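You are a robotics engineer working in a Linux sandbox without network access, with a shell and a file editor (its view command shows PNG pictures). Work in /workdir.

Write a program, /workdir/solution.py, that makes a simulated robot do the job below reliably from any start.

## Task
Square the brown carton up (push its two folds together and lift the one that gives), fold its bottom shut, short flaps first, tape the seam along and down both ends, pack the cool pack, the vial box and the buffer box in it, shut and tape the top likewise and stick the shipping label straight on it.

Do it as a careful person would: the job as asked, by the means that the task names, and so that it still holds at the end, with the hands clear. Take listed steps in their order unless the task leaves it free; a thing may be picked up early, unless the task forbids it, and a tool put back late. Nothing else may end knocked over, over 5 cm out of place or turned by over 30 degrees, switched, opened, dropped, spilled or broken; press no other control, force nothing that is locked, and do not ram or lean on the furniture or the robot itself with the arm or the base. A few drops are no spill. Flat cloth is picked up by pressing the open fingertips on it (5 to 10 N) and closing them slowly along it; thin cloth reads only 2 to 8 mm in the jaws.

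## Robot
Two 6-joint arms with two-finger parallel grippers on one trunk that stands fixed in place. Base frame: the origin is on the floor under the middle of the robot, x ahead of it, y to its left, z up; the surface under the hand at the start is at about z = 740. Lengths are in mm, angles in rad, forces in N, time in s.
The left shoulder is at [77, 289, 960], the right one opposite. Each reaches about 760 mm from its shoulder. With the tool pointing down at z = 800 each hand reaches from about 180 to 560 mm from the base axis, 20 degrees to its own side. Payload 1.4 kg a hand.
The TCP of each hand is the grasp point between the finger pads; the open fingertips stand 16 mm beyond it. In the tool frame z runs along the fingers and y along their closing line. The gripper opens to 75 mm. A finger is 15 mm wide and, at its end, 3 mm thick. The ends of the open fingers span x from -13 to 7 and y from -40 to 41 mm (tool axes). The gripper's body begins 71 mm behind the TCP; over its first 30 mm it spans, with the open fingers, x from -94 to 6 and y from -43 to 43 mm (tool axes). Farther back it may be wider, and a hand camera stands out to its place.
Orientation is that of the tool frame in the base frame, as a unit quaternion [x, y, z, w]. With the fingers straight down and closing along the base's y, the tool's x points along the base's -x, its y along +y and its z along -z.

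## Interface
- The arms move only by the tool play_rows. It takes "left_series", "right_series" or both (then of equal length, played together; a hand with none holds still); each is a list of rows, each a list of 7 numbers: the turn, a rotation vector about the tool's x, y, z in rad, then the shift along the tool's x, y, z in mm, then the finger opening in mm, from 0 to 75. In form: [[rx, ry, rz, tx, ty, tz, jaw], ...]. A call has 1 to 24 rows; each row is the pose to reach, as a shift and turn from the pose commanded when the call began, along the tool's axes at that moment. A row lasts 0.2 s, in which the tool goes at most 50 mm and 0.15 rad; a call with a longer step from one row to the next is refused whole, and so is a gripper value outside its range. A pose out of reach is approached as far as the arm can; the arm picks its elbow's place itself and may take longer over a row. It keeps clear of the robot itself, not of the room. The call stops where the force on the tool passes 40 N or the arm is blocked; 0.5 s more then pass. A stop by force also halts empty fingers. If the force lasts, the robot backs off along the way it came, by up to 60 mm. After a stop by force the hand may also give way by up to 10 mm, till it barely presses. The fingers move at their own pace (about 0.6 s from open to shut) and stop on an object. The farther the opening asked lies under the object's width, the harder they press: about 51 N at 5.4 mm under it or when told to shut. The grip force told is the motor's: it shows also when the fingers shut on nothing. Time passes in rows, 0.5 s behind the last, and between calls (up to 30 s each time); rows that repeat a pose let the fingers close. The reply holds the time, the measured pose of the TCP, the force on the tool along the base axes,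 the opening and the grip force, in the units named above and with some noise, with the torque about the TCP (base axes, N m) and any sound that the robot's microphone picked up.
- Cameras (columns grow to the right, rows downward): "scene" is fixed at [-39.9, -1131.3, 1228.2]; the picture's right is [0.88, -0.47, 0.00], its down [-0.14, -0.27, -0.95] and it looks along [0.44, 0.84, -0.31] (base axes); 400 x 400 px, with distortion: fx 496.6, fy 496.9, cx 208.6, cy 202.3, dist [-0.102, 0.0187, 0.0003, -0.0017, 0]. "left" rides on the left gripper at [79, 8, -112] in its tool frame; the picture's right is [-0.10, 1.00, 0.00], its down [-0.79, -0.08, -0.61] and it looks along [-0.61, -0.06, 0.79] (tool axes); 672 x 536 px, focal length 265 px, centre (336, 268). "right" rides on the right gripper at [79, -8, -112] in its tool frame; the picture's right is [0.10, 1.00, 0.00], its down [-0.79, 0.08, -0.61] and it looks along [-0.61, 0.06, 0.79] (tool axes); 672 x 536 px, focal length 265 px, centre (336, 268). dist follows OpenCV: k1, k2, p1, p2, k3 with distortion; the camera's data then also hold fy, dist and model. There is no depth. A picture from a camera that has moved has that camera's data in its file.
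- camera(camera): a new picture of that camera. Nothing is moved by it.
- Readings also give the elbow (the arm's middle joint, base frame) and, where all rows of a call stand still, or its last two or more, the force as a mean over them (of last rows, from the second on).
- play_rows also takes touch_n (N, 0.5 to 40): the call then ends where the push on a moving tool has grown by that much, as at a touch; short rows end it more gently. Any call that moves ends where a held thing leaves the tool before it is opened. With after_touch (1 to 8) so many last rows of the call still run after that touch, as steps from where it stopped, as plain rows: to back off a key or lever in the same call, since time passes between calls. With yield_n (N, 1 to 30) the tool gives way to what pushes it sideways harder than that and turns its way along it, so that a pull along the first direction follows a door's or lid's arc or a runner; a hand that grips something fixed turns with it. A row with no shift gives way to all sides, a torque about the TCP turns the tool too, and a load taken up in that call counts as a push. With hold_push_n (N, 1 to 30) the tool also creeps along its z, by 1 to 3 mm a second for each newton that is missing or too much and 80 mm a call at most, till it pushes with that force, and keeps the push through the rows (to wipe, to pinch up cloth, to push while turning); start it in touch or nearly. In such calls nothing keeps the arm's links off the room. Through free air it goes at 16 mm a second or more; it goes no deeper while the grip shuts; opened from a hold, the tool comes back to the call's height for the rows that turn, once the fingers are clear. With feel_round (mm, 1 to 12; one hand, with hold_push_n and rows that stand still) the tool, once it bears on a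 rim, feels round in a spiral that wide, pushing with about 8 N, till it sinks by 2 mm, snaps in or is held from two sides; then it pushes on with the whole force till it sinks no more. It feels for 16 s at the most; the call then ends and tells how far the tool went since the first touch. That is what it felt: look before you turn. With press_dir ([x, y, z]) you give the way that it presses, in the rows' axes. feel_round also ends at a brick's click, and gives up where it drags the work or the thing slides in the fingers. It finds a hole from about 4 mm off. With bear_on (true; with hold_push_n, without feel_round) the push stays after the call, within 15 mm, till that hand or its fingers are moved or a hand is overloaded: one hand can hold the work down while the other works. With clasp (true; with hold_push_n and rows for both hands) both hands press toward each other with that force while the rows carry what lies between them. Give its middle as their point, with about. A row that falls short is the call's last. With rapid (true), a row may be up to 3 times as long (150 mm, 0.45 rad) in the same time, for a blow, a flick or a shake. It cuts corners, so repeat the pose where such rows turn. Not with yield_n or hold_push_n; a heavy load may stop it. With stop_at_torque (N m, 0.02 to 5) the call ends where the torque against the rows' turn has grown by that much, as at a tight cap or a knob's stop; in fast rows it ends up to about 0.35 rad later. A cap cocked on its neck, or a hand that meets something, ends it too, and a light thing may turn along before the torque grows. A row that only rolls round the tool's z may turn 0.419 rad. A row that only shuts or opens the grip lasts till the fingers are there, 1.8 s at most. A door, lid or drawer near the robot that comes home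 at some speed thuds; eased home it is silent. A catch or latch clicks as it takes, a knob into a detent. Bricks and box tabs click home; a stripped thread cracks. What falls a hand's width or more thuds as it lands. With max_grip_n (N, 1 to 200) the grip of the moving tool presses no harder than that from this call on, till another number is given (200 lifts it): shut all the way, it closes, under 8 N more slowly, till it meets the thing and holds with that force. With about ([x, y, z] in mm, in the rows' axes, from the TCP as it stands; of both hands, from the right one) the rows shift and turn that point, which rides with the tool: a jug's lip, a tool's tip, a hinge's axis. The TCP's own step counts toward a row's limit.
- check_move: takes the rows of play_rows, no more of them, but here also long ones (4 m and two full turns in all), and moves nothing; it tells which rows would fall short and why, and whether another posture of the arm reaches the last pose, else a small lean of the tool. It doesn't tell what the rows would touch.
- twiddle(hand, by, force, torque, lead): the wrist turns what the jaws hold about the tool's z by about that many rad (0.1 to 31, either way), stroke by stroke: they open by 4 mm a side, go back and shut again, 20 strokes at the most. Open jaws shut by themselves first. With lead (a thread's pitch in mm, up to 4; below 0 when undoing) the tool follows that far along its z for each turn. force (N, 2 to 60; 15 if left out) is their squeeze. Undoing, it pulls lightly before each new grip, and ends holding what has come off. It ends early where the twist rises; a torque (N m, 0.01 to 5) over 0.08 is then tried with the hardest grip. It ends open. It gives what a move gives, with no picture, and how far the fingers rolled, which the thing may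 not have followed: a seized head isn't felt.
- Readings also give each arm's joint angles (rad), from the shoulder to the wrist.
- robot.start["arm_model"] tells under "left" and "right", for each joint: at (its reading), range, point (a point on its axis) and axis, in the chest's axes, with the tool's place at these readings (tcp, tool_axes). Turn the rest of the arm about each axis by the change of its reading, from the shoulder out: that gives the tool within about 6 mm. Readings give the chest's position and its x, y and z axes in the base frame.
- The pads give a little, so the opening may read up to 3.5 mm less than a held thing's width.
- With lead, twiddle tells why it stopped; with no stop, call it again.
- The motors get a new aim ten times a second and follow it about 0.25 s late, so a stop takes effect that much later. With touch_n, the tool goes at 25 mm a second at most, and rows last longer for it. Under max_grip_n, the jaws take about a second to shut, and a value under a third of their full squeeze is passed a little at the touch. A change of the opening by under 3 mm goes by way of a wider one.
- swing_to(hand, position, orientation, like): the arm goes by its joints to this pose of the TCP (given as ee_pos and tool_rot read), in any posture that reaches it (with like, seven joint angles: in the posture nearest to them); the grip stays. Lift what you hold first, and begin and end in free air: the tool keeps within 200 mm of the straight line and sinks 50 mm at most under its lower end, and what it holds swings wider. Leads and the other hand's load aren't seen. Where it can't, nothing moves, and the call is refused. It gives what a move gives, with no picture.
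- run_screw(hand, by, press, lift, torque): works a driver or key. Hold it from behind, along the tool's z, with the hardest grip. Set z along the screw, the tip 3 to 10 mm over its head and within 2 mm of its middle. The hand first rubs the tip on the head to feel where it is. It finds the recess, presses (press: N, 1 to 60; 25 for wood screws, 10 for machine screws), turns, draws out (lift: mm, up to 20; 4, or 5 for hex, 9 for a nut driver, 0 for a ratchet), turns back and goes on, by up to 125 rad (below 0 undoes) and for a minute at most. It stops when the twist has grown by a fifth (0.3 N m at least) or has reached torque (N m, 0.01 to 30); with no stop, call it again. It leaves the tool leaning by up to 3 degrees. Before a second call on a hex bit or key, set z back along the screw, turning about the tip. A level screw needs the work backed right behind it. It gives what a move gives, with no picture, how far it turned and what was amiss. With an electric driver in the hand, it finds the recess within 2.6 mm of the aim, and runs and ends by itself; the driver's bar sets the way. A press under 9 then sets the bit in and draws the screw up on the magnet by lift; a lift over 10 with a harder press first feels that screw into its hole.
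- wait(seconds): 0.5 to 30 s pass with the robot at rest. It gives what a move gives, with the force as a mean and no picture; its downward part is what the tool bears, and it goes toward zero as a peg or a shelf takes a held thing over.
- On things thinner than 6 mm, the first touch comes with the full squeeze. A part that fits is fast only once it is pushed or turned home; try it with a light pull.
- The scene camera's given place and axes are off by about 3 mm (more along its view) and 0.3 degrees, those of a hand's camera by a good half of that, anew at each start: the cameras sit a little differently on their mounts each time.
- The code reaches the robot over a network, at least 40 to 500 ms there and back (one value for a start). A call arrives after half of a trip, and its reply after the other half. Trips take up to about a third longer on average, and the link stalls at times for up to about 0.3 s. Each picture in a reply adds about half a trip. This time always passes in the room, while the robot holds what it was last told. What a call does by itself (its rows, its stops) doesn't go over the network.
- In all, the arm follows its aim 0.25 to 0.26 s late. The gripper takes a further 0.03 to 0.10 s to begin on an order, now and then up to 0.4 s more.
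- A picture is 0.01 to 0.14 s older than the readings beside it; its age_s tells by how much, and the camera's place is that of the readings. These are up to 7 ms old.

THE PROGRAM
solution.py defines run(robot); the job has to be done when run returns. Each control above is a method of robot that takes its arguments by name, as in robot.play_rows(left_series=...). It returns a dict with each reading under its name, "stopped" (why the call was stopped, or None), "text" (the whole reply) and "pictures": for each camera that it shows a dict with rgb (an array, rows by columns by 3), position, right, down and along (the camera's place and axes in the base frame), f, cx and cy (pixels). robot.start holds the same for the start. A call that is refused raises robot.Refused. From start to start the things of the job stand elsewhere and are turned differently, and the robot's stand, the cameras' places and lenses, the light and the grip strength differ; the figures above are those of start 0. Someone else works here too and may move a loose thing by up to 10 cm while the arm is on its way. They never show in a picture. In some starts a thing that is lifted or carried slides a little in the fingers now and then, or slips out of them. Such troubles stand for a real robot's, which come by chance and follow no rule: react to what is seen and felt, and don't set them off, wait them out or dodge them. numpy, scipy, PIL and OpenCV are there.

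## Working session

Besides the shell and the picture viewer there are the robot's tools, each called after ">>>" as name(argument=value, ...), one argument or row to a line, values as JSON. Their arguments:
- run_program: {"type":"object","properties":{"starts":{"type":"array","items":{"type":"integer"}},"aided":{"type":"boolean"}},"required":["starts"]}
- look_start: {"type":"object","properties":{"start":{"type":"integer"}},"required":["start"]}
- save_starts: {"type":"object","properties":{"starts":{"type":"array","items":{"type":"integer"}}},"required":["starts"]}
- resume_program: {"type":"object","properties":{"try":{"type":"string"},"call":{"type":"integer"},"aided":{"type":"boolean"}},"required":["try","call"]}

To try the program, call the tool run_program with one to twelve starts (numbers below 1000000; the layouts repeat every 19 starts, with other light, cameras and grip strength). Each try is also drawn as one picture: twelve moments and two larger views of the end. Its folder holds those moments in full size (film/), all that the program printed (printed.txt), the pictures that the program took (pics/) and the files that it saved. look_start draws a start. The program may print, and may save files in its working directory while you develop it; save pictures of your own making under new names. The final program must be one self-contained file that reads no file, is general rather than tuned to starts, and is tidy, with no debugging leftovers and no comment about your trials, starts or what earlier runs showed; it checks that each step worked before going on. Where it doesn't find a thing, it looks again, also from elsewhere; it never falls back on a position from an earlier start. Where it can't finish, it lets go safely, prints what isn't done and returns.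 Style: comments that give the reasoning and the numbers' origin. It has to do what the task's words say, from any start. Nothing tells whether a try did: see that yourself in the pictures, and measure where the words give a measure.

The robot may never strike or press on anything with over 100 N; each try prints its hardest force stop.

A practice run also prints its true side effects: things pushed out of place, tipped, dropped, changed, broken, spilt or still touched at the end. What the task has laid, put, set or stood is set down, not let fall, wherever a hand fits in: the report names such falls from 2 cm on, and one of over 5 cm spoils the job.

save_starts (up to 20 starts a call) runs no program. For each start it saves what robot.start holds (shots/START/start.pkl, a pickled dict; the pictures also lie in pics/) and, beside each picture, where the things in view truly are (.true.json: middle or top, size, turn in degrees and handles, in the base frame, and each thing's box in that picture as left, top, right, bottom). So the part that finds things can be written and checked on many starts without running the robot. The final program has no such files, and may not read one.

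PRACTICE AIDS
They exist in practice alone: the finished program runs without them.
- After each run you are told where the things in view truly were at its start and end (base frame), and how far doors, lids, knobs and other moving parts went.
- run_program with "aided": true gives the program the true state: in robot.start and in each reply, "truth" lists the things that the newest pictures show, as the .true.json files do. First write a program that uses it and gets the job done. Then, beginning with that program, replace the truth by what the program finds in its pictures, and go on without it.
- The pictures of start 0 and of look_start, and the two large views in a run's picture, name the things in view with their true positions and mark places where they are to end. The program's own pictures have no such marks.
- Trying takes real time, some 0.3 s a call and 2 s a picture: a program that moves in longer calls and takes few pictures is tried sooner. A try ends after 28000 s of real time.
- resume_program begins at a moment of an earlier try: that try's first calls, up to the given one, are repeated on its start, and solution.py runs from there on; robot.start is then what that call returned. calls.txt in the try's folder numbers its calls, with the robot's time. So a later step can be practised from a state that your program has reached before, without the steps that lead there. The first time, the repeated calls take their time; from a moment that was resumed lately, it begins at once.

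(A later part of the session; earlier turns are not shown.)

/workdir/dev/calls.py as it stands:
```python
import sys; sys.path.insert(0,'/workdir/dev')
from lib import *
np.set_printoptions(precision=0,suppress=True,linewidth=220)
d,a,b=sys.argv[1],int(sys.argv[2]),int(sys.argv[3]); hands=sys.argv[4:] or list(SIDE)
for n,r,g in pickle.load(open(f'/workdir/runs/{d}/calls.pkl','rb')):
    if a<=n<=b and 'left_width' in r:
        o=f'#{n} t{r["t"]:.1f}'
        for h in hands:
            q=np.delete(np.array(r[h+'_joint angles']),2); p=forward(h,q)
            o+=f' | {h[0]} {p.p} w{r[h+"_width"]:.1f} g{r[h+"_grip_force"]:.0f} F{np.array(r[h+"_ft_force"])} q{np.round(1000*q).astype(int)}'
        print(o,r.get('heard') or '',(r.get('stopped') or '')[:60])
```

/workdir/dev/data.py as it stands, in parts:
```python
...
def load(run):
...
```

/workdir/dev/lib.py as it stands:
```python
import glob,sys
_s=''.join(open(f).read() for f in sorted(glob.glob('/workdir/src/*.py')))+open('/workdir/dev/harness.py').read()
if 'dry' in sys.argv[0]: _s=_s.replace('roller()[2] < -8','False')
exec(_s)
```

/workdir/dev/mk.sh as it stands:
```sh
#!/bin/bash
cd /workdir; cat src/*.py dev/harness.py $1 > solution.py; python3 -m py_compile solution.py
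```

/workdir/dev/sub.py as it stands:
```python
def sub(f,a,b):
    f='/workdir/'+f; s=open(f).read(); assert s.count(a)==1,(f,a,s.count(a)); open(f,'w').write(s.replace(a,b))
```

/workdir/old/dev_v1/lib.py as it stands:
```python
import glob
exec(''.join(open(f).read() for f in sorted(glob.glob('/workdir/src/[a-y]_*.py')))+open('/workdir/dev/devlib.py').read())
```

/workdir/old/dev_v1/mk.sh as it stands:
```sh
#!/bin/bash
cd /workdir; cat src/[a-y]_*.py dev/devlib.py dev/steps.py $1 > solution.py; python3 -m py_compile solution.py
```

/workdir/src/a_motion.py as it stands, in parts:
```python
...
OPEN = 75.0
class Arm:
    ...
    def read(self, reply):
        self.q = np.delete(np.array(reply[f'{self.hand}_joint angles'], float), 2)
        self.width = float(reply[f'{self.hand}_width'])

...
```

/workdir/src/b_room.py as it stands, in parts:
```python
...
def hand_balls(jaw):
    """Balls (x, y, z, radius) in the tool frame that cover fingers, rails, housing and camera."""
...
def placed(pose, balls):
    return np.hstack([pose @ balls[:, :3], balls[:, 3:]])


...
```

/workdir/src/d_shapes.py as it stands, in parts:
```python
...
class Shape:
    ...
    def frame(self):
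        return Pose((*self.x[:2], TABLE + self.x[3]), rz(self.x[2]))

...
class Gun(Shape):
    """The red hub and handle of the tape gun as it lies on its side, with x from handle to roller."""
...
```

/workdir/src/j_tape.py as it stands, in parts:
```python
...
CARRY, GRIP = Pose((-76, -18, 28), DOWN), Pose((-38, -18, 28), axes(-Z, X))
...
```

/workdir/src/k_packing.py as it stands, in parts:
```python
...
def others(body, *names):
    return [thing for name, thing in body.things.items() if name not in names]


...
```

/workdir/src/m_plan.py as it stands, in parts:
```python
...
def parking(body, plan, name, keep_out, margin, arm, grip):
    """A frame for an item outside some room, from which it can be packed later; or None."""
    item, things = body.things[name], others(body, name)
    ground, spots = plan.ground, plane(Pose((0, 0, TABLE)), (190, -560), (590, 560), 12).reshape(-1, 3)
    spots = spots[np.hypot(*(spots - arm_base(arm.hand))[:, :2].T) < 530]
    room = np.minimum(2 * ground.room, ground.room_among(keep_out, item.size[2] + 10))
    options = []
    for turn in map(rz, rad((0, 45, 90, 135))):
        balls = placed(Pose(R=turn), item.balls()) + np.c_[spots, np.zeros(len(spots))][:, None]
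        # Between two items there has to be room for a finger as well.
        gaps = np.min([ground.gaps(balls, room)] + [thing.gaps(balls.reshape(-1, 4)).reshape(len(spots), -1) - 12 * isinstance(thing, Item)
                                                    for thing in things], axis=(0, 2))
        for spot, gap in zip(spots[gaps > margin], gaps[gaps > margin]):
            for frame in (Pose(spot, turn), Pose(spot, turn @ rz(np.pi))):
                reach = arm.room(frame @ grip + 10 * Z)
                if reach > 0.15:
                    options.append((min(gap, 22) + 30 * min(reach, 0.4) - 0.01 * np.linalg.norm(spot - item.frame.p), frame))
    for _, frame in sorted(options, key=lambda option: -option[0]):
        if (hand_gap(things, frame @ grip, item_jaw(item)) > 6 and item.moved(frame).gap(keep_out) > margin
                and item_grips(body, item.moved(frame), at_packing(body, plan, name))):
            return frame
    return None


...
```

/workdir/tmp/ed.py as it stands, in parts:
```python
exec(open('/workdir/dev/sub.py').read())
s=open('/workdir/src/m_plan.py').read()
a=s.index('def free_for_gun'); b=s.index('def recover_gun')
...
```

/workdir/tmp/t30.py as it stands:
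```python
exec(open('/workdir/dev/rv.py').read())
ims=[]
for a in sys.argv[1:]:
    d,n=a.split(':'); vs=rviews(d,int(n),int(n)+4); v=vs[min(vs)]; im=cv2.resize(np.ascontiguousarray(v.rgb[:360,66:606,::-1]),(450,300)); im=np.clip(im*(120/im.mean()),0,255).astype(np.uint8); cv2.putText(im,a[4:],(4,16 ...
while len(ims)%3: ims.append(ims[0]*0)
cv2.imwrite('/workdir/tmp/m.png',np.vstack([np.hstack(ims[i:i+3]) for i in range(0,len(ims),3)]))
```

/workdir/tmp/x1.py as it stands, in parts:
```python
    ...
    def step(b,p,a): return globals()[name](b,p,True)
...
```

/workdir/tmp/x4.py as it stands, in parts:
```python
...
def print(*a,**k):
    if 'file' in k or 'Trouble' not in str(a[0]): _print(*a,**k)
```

View /workdir/tmp/m_top.png

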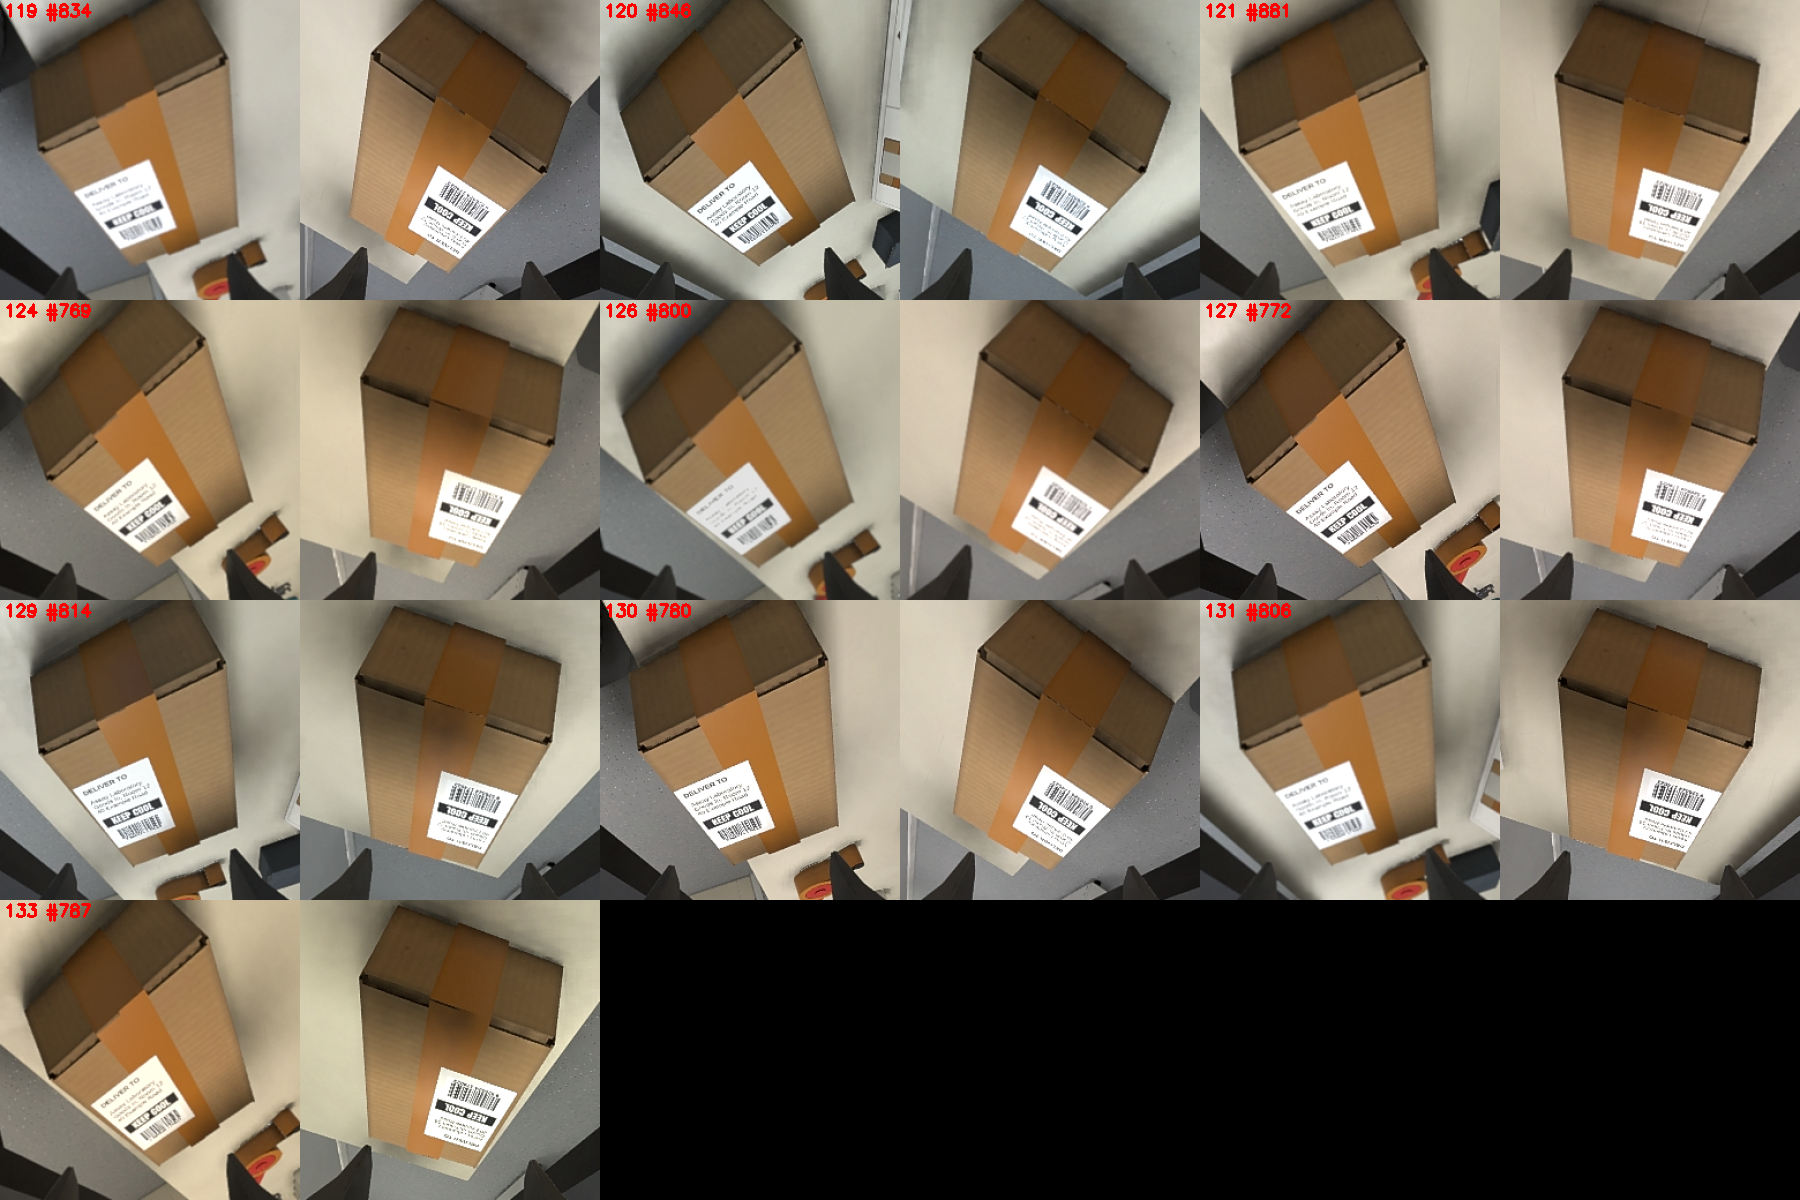

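View /workdir/tmp/m_bottom.png

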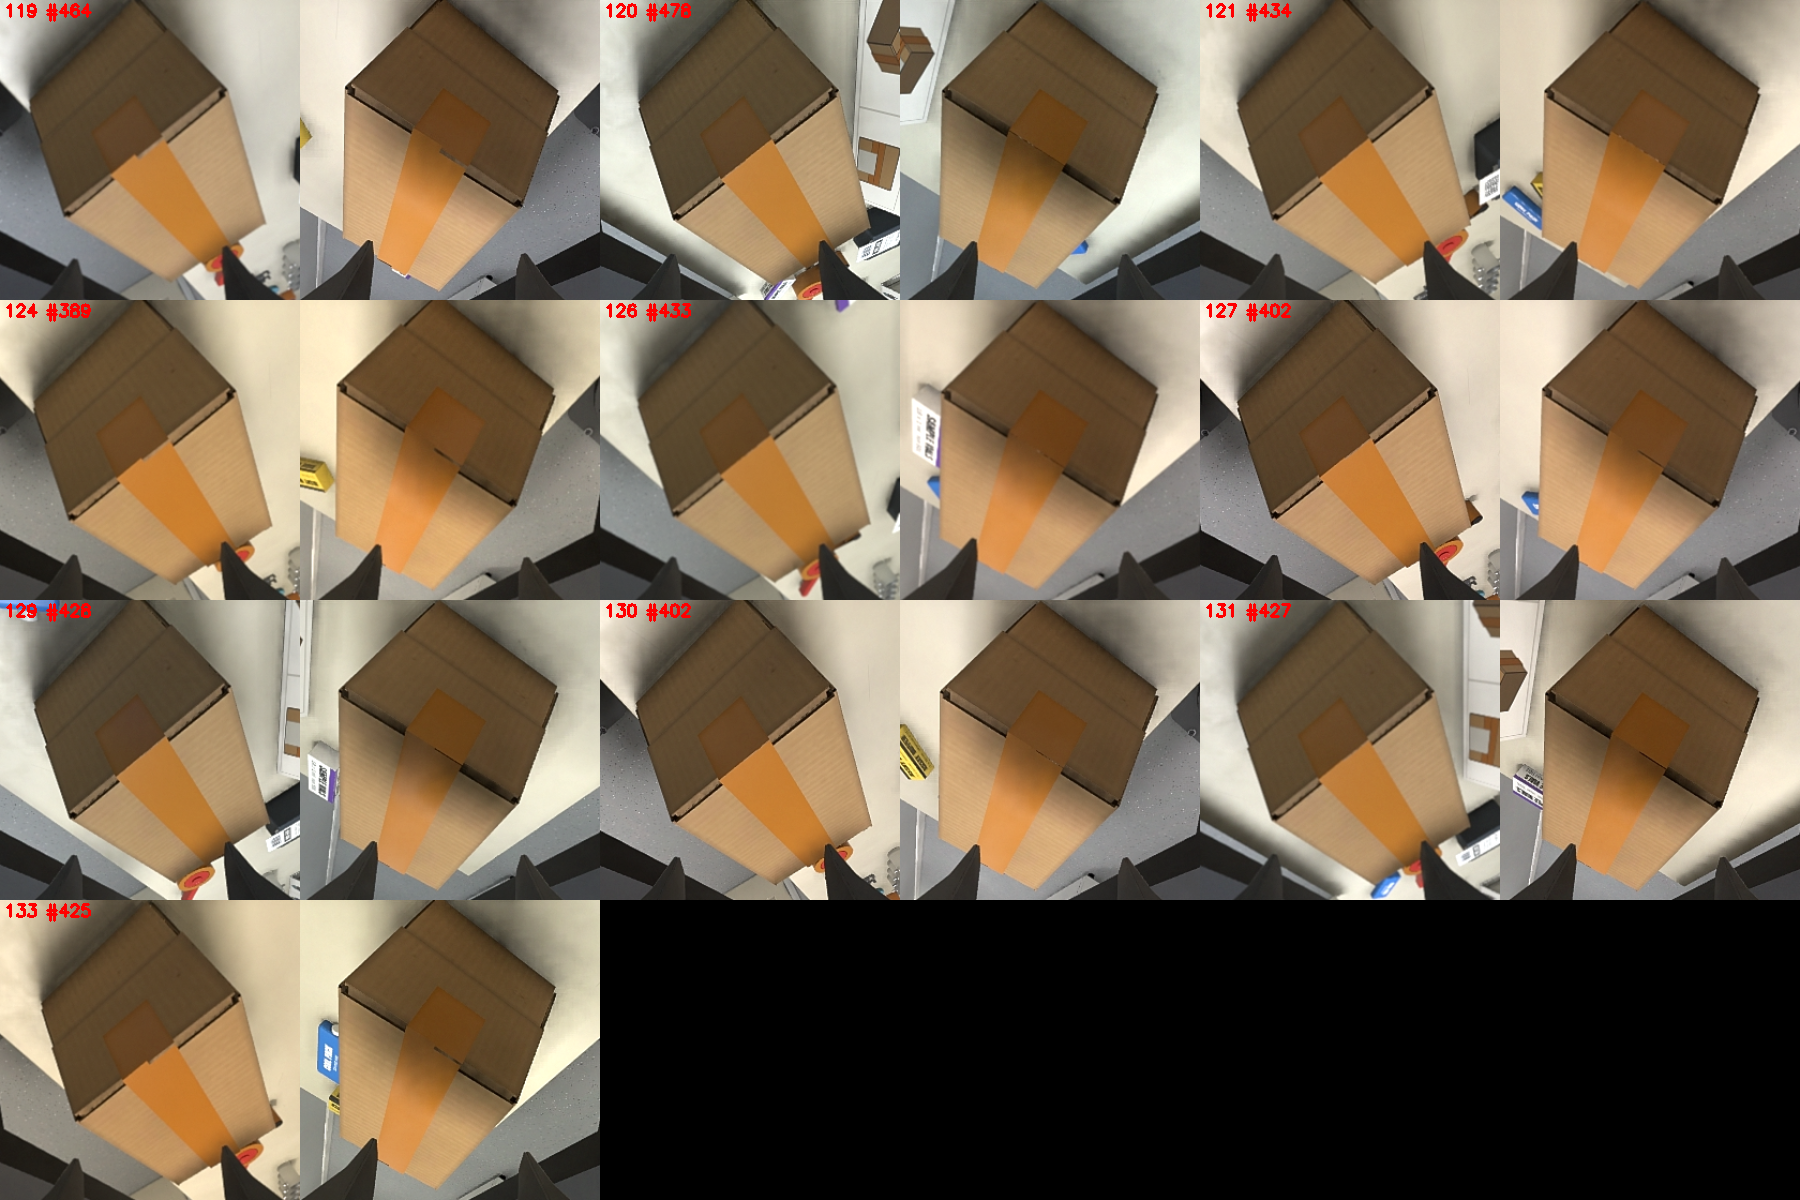

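View /workdir/tmp/m_in.png

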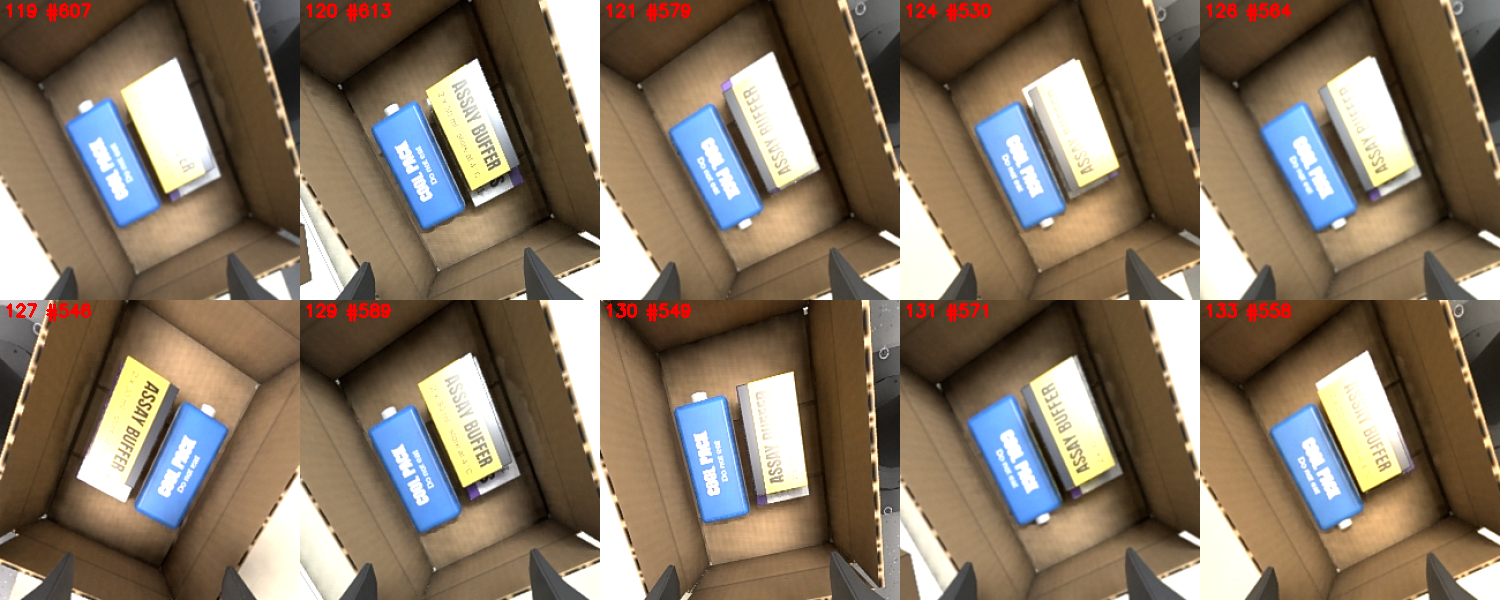

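```bash
cd /workdir && awk '{n=substr($1,2)+0; if(n>=115 && n<=185) print}' runs/085_start63/log.txt | sed 's/  */ /g' | grep -v "> search\|refind \(carton\|label\|cool\|vial\|buffer\)" | cut -c1-130; ls runs/086_start121 | head; python3 - <<'E'
import glob,json,os
for s,a,b in((121,60,900),):
    fs=sorted(glob.glob(f'/workdir/runs/086_start{s}/pics/*.json'),key=lambda f:int(os.path.basename(f).split('_')[0]))
    o=[]
    for f in fs:
        n=int(os.path.basename(f).split('_')[0]); J=json.load(open(f))
        if n>575 and 'position' in J: o.append(f"{n}{os.path.basename(f).split('_')[1][0]}({J['position'][0]:.0f},{J['position'][1]:.0f},{J['position'][2]:.0f})")
    print(' '.join(o))
E
```

```text
#123 t223 > pick tape gun right [-76. -18. 28.]@180 60.0
#125 t226 = refind tape gun (from 125) [ 336.6 -521.1] 0.2° s1.00 | err [-0.4 -1.1] 0.2°
#130 t231 confirm tape gun s0.74 [-0.3 -0.9] s0.93 [-0.4 -1.5] || err [-0.4 -1.1] 0.2°
#133 t235 = pick False
#133 t235 > pick tape gun right [-76. -18. 28.]@180 60.0
#135 t236 = refind tape gun (from 135) [ 336.1 -521.9] 0.4° s1.00 | err [-0.9 -1.9] 0.4°
#140 t240 confirm tape gun s0.95 [ 0.1 -0.9] s0.95 [ 0.1 -1. ] || err [-0.9 -1.9] 0.4°
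#143 t244 = pick False
#143 t244 > pick tape gun right [-76. -18. 28.]@180 60.0
#145 t245 = refind tape gun (from 145) [ 336.7 -520.5] 0.3° s1.00 | err [-0.3 -0.5] 0.3°
#149 t248 confirm tape gun s0.94 [-0.1 -1.5] s0.93 [-0.1 -1.6] || err [-0.3 -0.5] 0.3°
#152 t252 = pick False
#152 t252 > pick tape gun right [-76. -18. 28.]@180 60.0
#154 t253 = refind tape gun (from 154) [ 336.5 -521.5] 0.5° s0.99 | err [-0.5 -1.5] 0.5°
#159 t258 confirm tape gun s0.80 [ 0. -0.] s0.80 [ 0. -0.] || err [-0.5 -1.5] 0.5°
#162 t262 = pick False
#162 t262 FAILED the tape gun cannot be taken take_gun:2118 < station_gun:2792 < make_room:2836 < square_up:2880
#162 t262 > let_go 
#163 t264 > review 
#176 t285 = refind tape gun (from 176) [ 337.8 -523.4] 0.8° s0.97 | err [ 0.8 -3.4] 0.8°
#176 t285 > pick tape gun right [-76. -18. 28.]@180 60.0
#178 t289 = refind tape gun (from 178) [ 336.8 -521.4] 0.1° s1.00 | err [-0.2 -1.4] 0.1°
#181 t291 confirm tape gun s0.93 [-0.6 -1.2] s0.94 [-0.6 -1.3] || err [-0.2 -1.4] 0.1°
calls.txt
film
film.png
pics
printed.txt
solution.py
579l(350,47,1109) 582l(372,285,1100) 583r(373,-248,1098) 585l(379,295,980) 586r(384,-256,979) 596l(373,285,1095) 597r(373,-247,1097) 600l(177,208,1072) 601r(344,-126,1080) 632r(373,-248,1064) 634r(180,-179,1066) 637r(478,-414,984) 640r(478,-415,932) 646r(259,-292,1003) 673l(376,288,1064) 674r(359,-247,1063) 676l(401,105,993) 677r(130,-70,982) 686l(373,282,1066) 688r(353,-251,1058) 690l(383,187,993) 691r(147,-156,977) 699l(375,285,1067) 700r(353,-252,1056) 702l(271,181,1035) 708r(466,-414,990) 713r(478,-410,930) 721r(265,-303,990) 745r(304,-474,1029) 747r(343,-341,1029) 749r(307,-474,1025) 751r(342,-339,1030) 754l(369,284,1065) 755r(370,-250,1066) 757l(270,181,1035) 765r(483,-409,987) 770r(480,-411,931) 778r(276,-304,1006) 804l(368,284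,1066) 805r(352,-250,1062) 807l(368,284,1067) 808r(352,-250,1062) 811r(491,-294,1023) 813r(467,-201,1021) 829l(369,286,1064) 830r(368,-250,1066) 832r(508,-294,1020) 834r(484,-202,1021) 848r(251,-112,1058) 865l(370,283,1066) 866r(367,-250,1067) 868l(179,214,1066) 869r(175,-179,1067) 881l(370,282,1067) 882r(369,-250,1067) 884l(181,214,1065) 885r(177,-180,1067) 887r(318,-472,1002) 889r(352,-349,1003) 892r(438,-592,982) 897r(436,-594,928) 912r(296,-410,1000) 914r(306,-284,1002)
```

```bash
cd /workdir && python3 dev/calls.py 085_start63 128 133 right | cut -c1-100; python3 dev/calls.py 085_start63 180 200 right | cut -c1-100; grep -n "^DOWN" src/*.py; for r in runs/08[2-5]_start*; do n=$(awk '/> pick/{g=($0~/tape gun right \[-76/)} /= pick False/{if(g&&substr($1,2)+0<260)c++} END{print c+0}' $r/log.txt 2>/dev/null); [ "$n" != 0 ] && echo $r $n; done; python3 tmp/t30.py 085_start63:130 085_start63:140; python3 -c "
from PIL import Image; im=Image.open('/workdir/tmp/m.png'); print(im.size)"
```

```text
#128 t229.6 | r [ 259. -527.  817.] w59.5 g0 F[-4.  2.  1.] q[-747  466 1941  792 1583 -714]  
#129 t230.6 | r [ 263. -530.  819.] w59.5 g0 F[-0.  0. -1.] q[-747  466 1929  791 1583 -714]  
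#131 t232.3 | r [ 264. -530.  795.] w59.5 g0 F[-2.  2. 20.] q[-747  518 1958  707 1581 -714]  
#132 t233.5 | r [ 264. -530.  795.] w59.5 g0 F[-3.  0. 20.] q[-747  518 1958  707 1581 -714]  
#133 t234.9 | r [ 264. -530.  869.] w59.5 g0 F[ 0.  0. -3.] q[-745  375 1836  972 1581 -712]  
#180 t290.9 | r [ 262. -530.  818.] w59.7 g0 F[-2.  2. -0.] q[-750  469 1929  792 1578 -714]  
#182 t292.7 | r [ 259. -528.  767.] w59.7 g0 F[ 1. -0.  0.] q[-752  593 1984  627 1578 -714]  
#183 t293.7 | r [ 265. -531.  769.] w59.7 g0 F[ 1. -2. -2.] q[-747  576 1993  600 1580 -714]  
#184 t294.7 | r [ 264. -531.  770.] w59.7 g0 F[-2.  3.  0.] q[-752  576 1986  614 1574 -716]  
#185 t296.5 | r [ 265. -532.  770.] w21.8 g58 F[-3.  4. -0.] q[-752  581 1977  620 1574 -714]  
#186 t297.9 | r [ 266. -532.  798.] w21.8 g57 F[ 0. -0. -6.] q[-750  506 1960  702 1573 -714]  
#187 t299.1 | r [ 265. -530.  844.] w21.8 g58 F[-1.  1. -8.] q[-749  407 1897  866 1573 -712]  
#188 t304.4 | r [ 303. -657.  847.] w21.8 g58 F[ 4. -4. -2.] q[ -874   677  1450  1035  1569 -1794] 
#189 t305.6 | r [ 304. -658.  801.] w21.8 g58 F[ 0.  1. -2.] q[ -874   749  1520   894  1569 -1794] 
#190 t306.6 | r [ 299. -653.  792.] w21.8 g57 F[-1.  1. -4.] q[ -876   763  1534   890  1569 -1803] 
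#191 t307.6 | r [ 300. -654.  794.] w21.8 g58 F[-0.  1. -4.] q[ -876   763  1525   901  1566 -1801] 
#192 t309.2 | r [ 300. -655.  770.] w21.8 g58 F[-2.  2. -1.] q[ -878   808  1550   826  1566 -1801] 
#193 t310.2 | r [ 299. -655.  770.] w21.8 g58 F[1. 0. 4.] q[ -880   810  1550   826  1564 -1801]  
#194 t311.8 | r [ 298. -653.  766.] w59.9 g0 F[0. 0. 1.] q[ -878   819  1550   826  1566 -1801]  
#195 t313.2 | r [ 297. -651.  862.] w59.9 g0 F[-3.  3. -2.] q[ -878   670  1400  1140  1567 -1799]  
#196 t314.9 | r [ 296. -652.  862.] w59.9 g0 F[ 0.  1. -3.] q[ -880   670  1400  1140  1567 -1799]  
#198 t317.5 | r [ 296. -652.  862.] w59.9 g0 F[-1. -0. -2.] q[ -880   670  1398  1140  1567 -1799]  
#200 t322.7 | r [ 296. -652.  863.] w59.9 g0 F[ 0.  0. -2.] q[ -880   668  1398  1140  1567 -1799]  
src/a_motion.py:118:DOWN = axes(-Z, -X)
runs/082_start44 1
runs/085_start63 4
(1350, 300)
```

```bash
cd /workdir && grep "put right" runs/085_start63/log.txt | head -2 | cut -c1-80; python3 - <<'E'
import glob,json,os
for s,a,b in((121,75,575),):
    fs=sorted(glob.glob(f'/workdir/runs/086_start{s}/pics/*.json'),key=lambda f:int(os.path.basename(f).split('_')[0]))
    o=[]
    for f in fs:
        n=int(os.path.basename(f).split('_')[0]); J=json.load(open(f))
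        if 215<n<440 and 'position' in J: o.append(f"{n}{os.path.basename(f).split('_')[1][0]}({J['position'][0]:.0f},{J['position'][1]:.0f},{J['position'][2]:.0f})")
    print(' '.join(o))
E
sed -n 42,125p src/j_tape.py; grep -h "does not get" runs/07[5-9]*/log.txt runs/08*/log.txt | sed 's/.*settle:[0-9]* < _set:[0-9]* < //; s/:[0-9]*//g' | cut -d'<' -f1-3 | sort | uniq -c
```

```text
218l(381,258,1091) 219r(356,-279,1087) 223l(249,215,996) 224r(213,-202,998) 240l(376,274,1088) 241r(376,-260,1087) 243r(309,-479,1023) 245r(343,-343,1026) 247r(307,-477,1029) 250r(343,-343,1026) 253l(250,215,995) 254r(232,-200,1014) 266l(387,264,1130) 267r(389,-270,1131) 269l(387,263,1130) 270r(387,-271,1131) 272l(401,273,1054) 273r(390,-279,1053) 286l(388,262,1132) 287r(386,-271,1130) 289l(197,190,1148) 290r(467,-232,1079) 308r(387,-273,1098) 310r(197,-202,1096) 313r(480,-414,985) 319r(480,-416,932) 327r(264,-314,1004) 355l(388,263,1100) 356r(390,-272,1101) 359l(405,86,1046) 360r(156,-89,1073) 370l(388,262,1100) 371r(388,-271,1101) 373l(353,190,1060) 374r(204,-199,1067) 382l(388,265,1100) 383r(389,-270,1102) 385l(282,160,1109) 393r(481,-416,985) 398r(480,-415,935) 407r(293,-326,1005) 434l(381,264,1100) 435r(382,-270,1102) 437l(192,195,1096) 438r(188,-200,1099)
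    left, B = body.left, hinge_frame(body.things['carton'])
    travel(body, {left: left.eased(flap_pose(left, B, 90, 48) + (0, 60, 15))}, 0)
    confirm(body, 'carton', left)
    body.move({left: [flap_pose(left, B, 90, off) for off in (33, 15)]}, 20)
    body.settle(left)
    body.press({left: (FLAP_POINT['left'], [(flap_pose(left, B, 90, off), -force * Z)
                                            for off, force in ((9, 0), (5, 1), (3, 4), (3, 10), (3, 16))])})


def tape_half(body):
    """With the left hand on the lid: rolls tape up the right end wall and along the seam to 30 mm
    beyond its middle, tears it off there and lays the gun down again."""
    left, right = body.both
    lid, on_lid = body.things['carton'].lid, left.meant
    take_gun(body, GRIP)
    station, aside = right.thing.frame, TABLE + 143 - lid.p[2]      # low, in case it slips, but over the feeder

    def at(y, z):
        return right.carrying(gun_frame(lid, y, z))

    def roll(rows, held=False):
        plans = {right: (right.grasp @ Gun.ROLLER, [(at(y, z), lid.R @ (0, along, up)) for y, z, along, up in rows])}
        if held:    # 24 N on the lid keep the carton from sliding or tipping under the roller's 7.5 N
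            plans[left] = FLAP_POINT['left'], [(on_lid, lid.R @ (0, -0.4 * row[2], -24)) for row in rows]
        body.press(plans)

    def on_top(ys):
        return [(y, ROLLER_RADIUS, 1, -8) for y in ys]

    def roller():
        return lid.inv() @ right.pose @ right.grasp @ Gun.ROLLER

    body.move({right: [right.eased(right.meant + 40 * Z), at(-260, aside)]}, 25)
    gauge_gun(body)
    body.move({right: [at(-165, -20), at(WALL - 14, -52)]}, 25)
    body.settle(right, within=2)
    # The tape sticks from about 5 N on. Under 7.5 N the wrist gives so far that a call ending there counts as blocked.
    roll([(WALL - off, -52, force, 0) for off, force in ((8, 0), (2, 0.5), (0, 3), (0, 7), (0, 7.5))]
         + [(WALL, z, 7.5, 1.5) for z in np.linspace(-46, -16, 6)] + [(WALL, -14, force, 1.5) for force in (7, 5, 3.5)], held=True)
    # The roller cannot climb over the edge under pressure, so it goes round that in the air, against
    # the tape's pull of about 1 N. It lands well on the long flaps, which end 6 mm short of the wall.
    wall = np.clip(roller()[1], WALL - 3, WALL + 8)
    body.heard.clear()
    roll([(wall + y, z, along, 1)
          for y, z, along in ((0, -12, 3), (-3, -9, 0), (-5, 0, 0), (-5, 10, 0), (-4, 19, 0), (-2, 21, 0))], held=True)
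    body.settle(right, within=3, tries=2)
    roll([(wall + y, z, 1, 0.5) for y, z in ((5, 21), (13, 21), (21, 20), (26, 18))], held=True)
    body.settle(right, within=3, tries=1)
    roll([(wall + 26, z, 1, -force) for z, force in ((14, 0), (ROLLER_RADIUS, 1), (ROLLER_RADIUS, 4), (ROLLER_RADIUS, 7))]
         + on_top([wall + 26]), held=True)
    if roller()[2] < -8 or 'snap' in str(body.heard):
        raise Failed('the roller has not come over the edge')
    roll(on_top(np.linspace(wall + 31, -45, 9)))
    body.press({left: (FLAP_POINT['left'], [(on_lid + up * Z, -force * Z) for up, force in ((0, 16), (0, 8), (2, 1), (10, 0), (28, 0))])})
    body.move({left: [left.eased(on_lid + (-18, 90, 62))]})
    roll(on_top(np.linspace(-39, 30, 12)))
    # Lifting the gun and taking it back draws the tape over the blade.
    roll([(30, z, 0, -force) for z, force in ((ROLLER_RADIUS, 4), (12, 0), (25, 0), (45, 0))])
    body.move({right: [at(-140, 70), at(-260, aside + 20), right.eased(right.carrying(station) + 110 * Z)]}, 25)
    put(body, right, station, GUN_JAW)


def redder(face, views, start, cells):
    """For cells of 24 mm along both sides of a face's middle line: how much redder they are than
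    the card beside a 48 mm tape. Bare card in the shade comes too near to the tape's own colour.
    The best view counts, since in another one the gloss may wash the tape out."""
    grid, best = plane(face, (-56, start), (57, start + 24 * cells)), np.zeros((2, cells))
    for view in views:
        colours, seen = view.sample(view.rgb, grid)
        if (face.inv() @ view.pose.p)[2] > 40:
            redness = np.log((colours[..., 0] + 4.0) / (colours[..., 2] + 4.0)).reshape(57, cells, 12)
            for side, half in enumerate((redness[:28], redness[:28:-1])):
                contrast = np.median(half[21:], axis=(0, 2)) - np.median(half[:10], axis=(0, 2))
                best[side] = np.maximum(best[side], contrast * (seen.reshape(57, cells, 12).mean(axis=(0, 2)) > 0.9))
    return best


def tail_shows(end, views):
    """How clearly tape comes down the wall at the left of one of the carton's ends."""
    return redder(end @ Pose((0, LONG + BOARD, 0), rx(-np.pi / 2)), views, 10, 1).min()


def taped_halves(box, views):
    """For the left and the right half: whether tape lies on both sides of the seam all along it,
      1 #557 t1118  FAILED a hand does not get to its place settle < steer < align 
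      1 #80 t183  FAILED a hand does not get to its place settle < pick < park 
      2 lay_in < pack < pack_items
      1 pick < pack < pack_items
      7 pick < roll_gun < recover_gun 
      2 put < roll_gun < recover_gun 
      1 put < station_gun < seal_bottom
      1 put < tape_half < seal 
      1 tape_half < seal < seal_bottom
      1 tape_half < seal < seal_top
```

```bash
cd /workdir && python3 - <<'E'
exec(open('dev/sub.py').read())
sub('src/m_plan.py','''    item, things = body.things[name], others(body, name)
    ground, spots''','''    item, things = body.things[name], others(body, name)
    # The fingers need room on both sides of the gun's handle.
    keep_out = np.vstack([keep_out] + [placed(body.things[Gun.name].frame @ grip, hand_balls(OPEN)) for grip in (CARRY, GRIP)])
    ground, spots''')
E
cat > tmp/x5.py <<'E'

_survey2=_attempt
def _attempt(body,step,*a):
    r=_survey2(body,step,*a)
    if step.__name__=='square_up' and abs(body.things['label'].frame.p[1]+225)>15: raise SystemExit
    return r
E
grep -n "park\|> put\|vial" runs/085_start63/log.txt | head -8 | cut -c1-130; dev/mk.sh tmp/x5.py
```

```text
3:#71 t121  > pick  vial box right [ 0.  0. 42.]@180 72.0 25
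4:#73 t142    = refind vial box (from 73) [285.4  68.8] 59.6° s0.97 | err [ 3.4 -2.2] -0.4°
5:#78 t147    confirm vial box s0.79 [-1.   3.3] s0.79 [-0.9  3.3] ||  err [ 3.4 -2.2] -0.4°
7:#84 t156  > put  right [ 262. -464.  740.]@45 72.0
12:#101 t183  > put  left [502. 232. 740.]@-90 66.0
39:#176 t285    = refind vial box (from 176) [ 249.9 -476.5] 46.1° s0.90 | err [-10.1 -14.5] 1.1°
45:#187 t299  > put  right [ 325. -595.  740.]@55 60.0
51:#208 t336    = refind vial box (from 208) [ 245.3 -469.5] 40.9° s0.89 | err [-10.7 -12.5] -0.1°
```

```bash
cd /workdir && sed -i "s/step.__name__==/D.step==/" tmp/x5.py && dev/mk.sh tmp/x5.py && tail -7 solution.py
```

```text
    finally: keep(); dump(); import resource; note('end real %.0f cpu %.0f rss %.0f'%(time.time()-t0,time.process_time(),resource.getrusage(0).ru_maxrss/1e3))

_survey2=_attempt
def _attempt(body,step,*a):
    r=_survey2(body,step,*a)
    if D.step=='square_up' and abs(body.things['label'].frame.p[1]+225)>15: raise SystemExit
    return r
```

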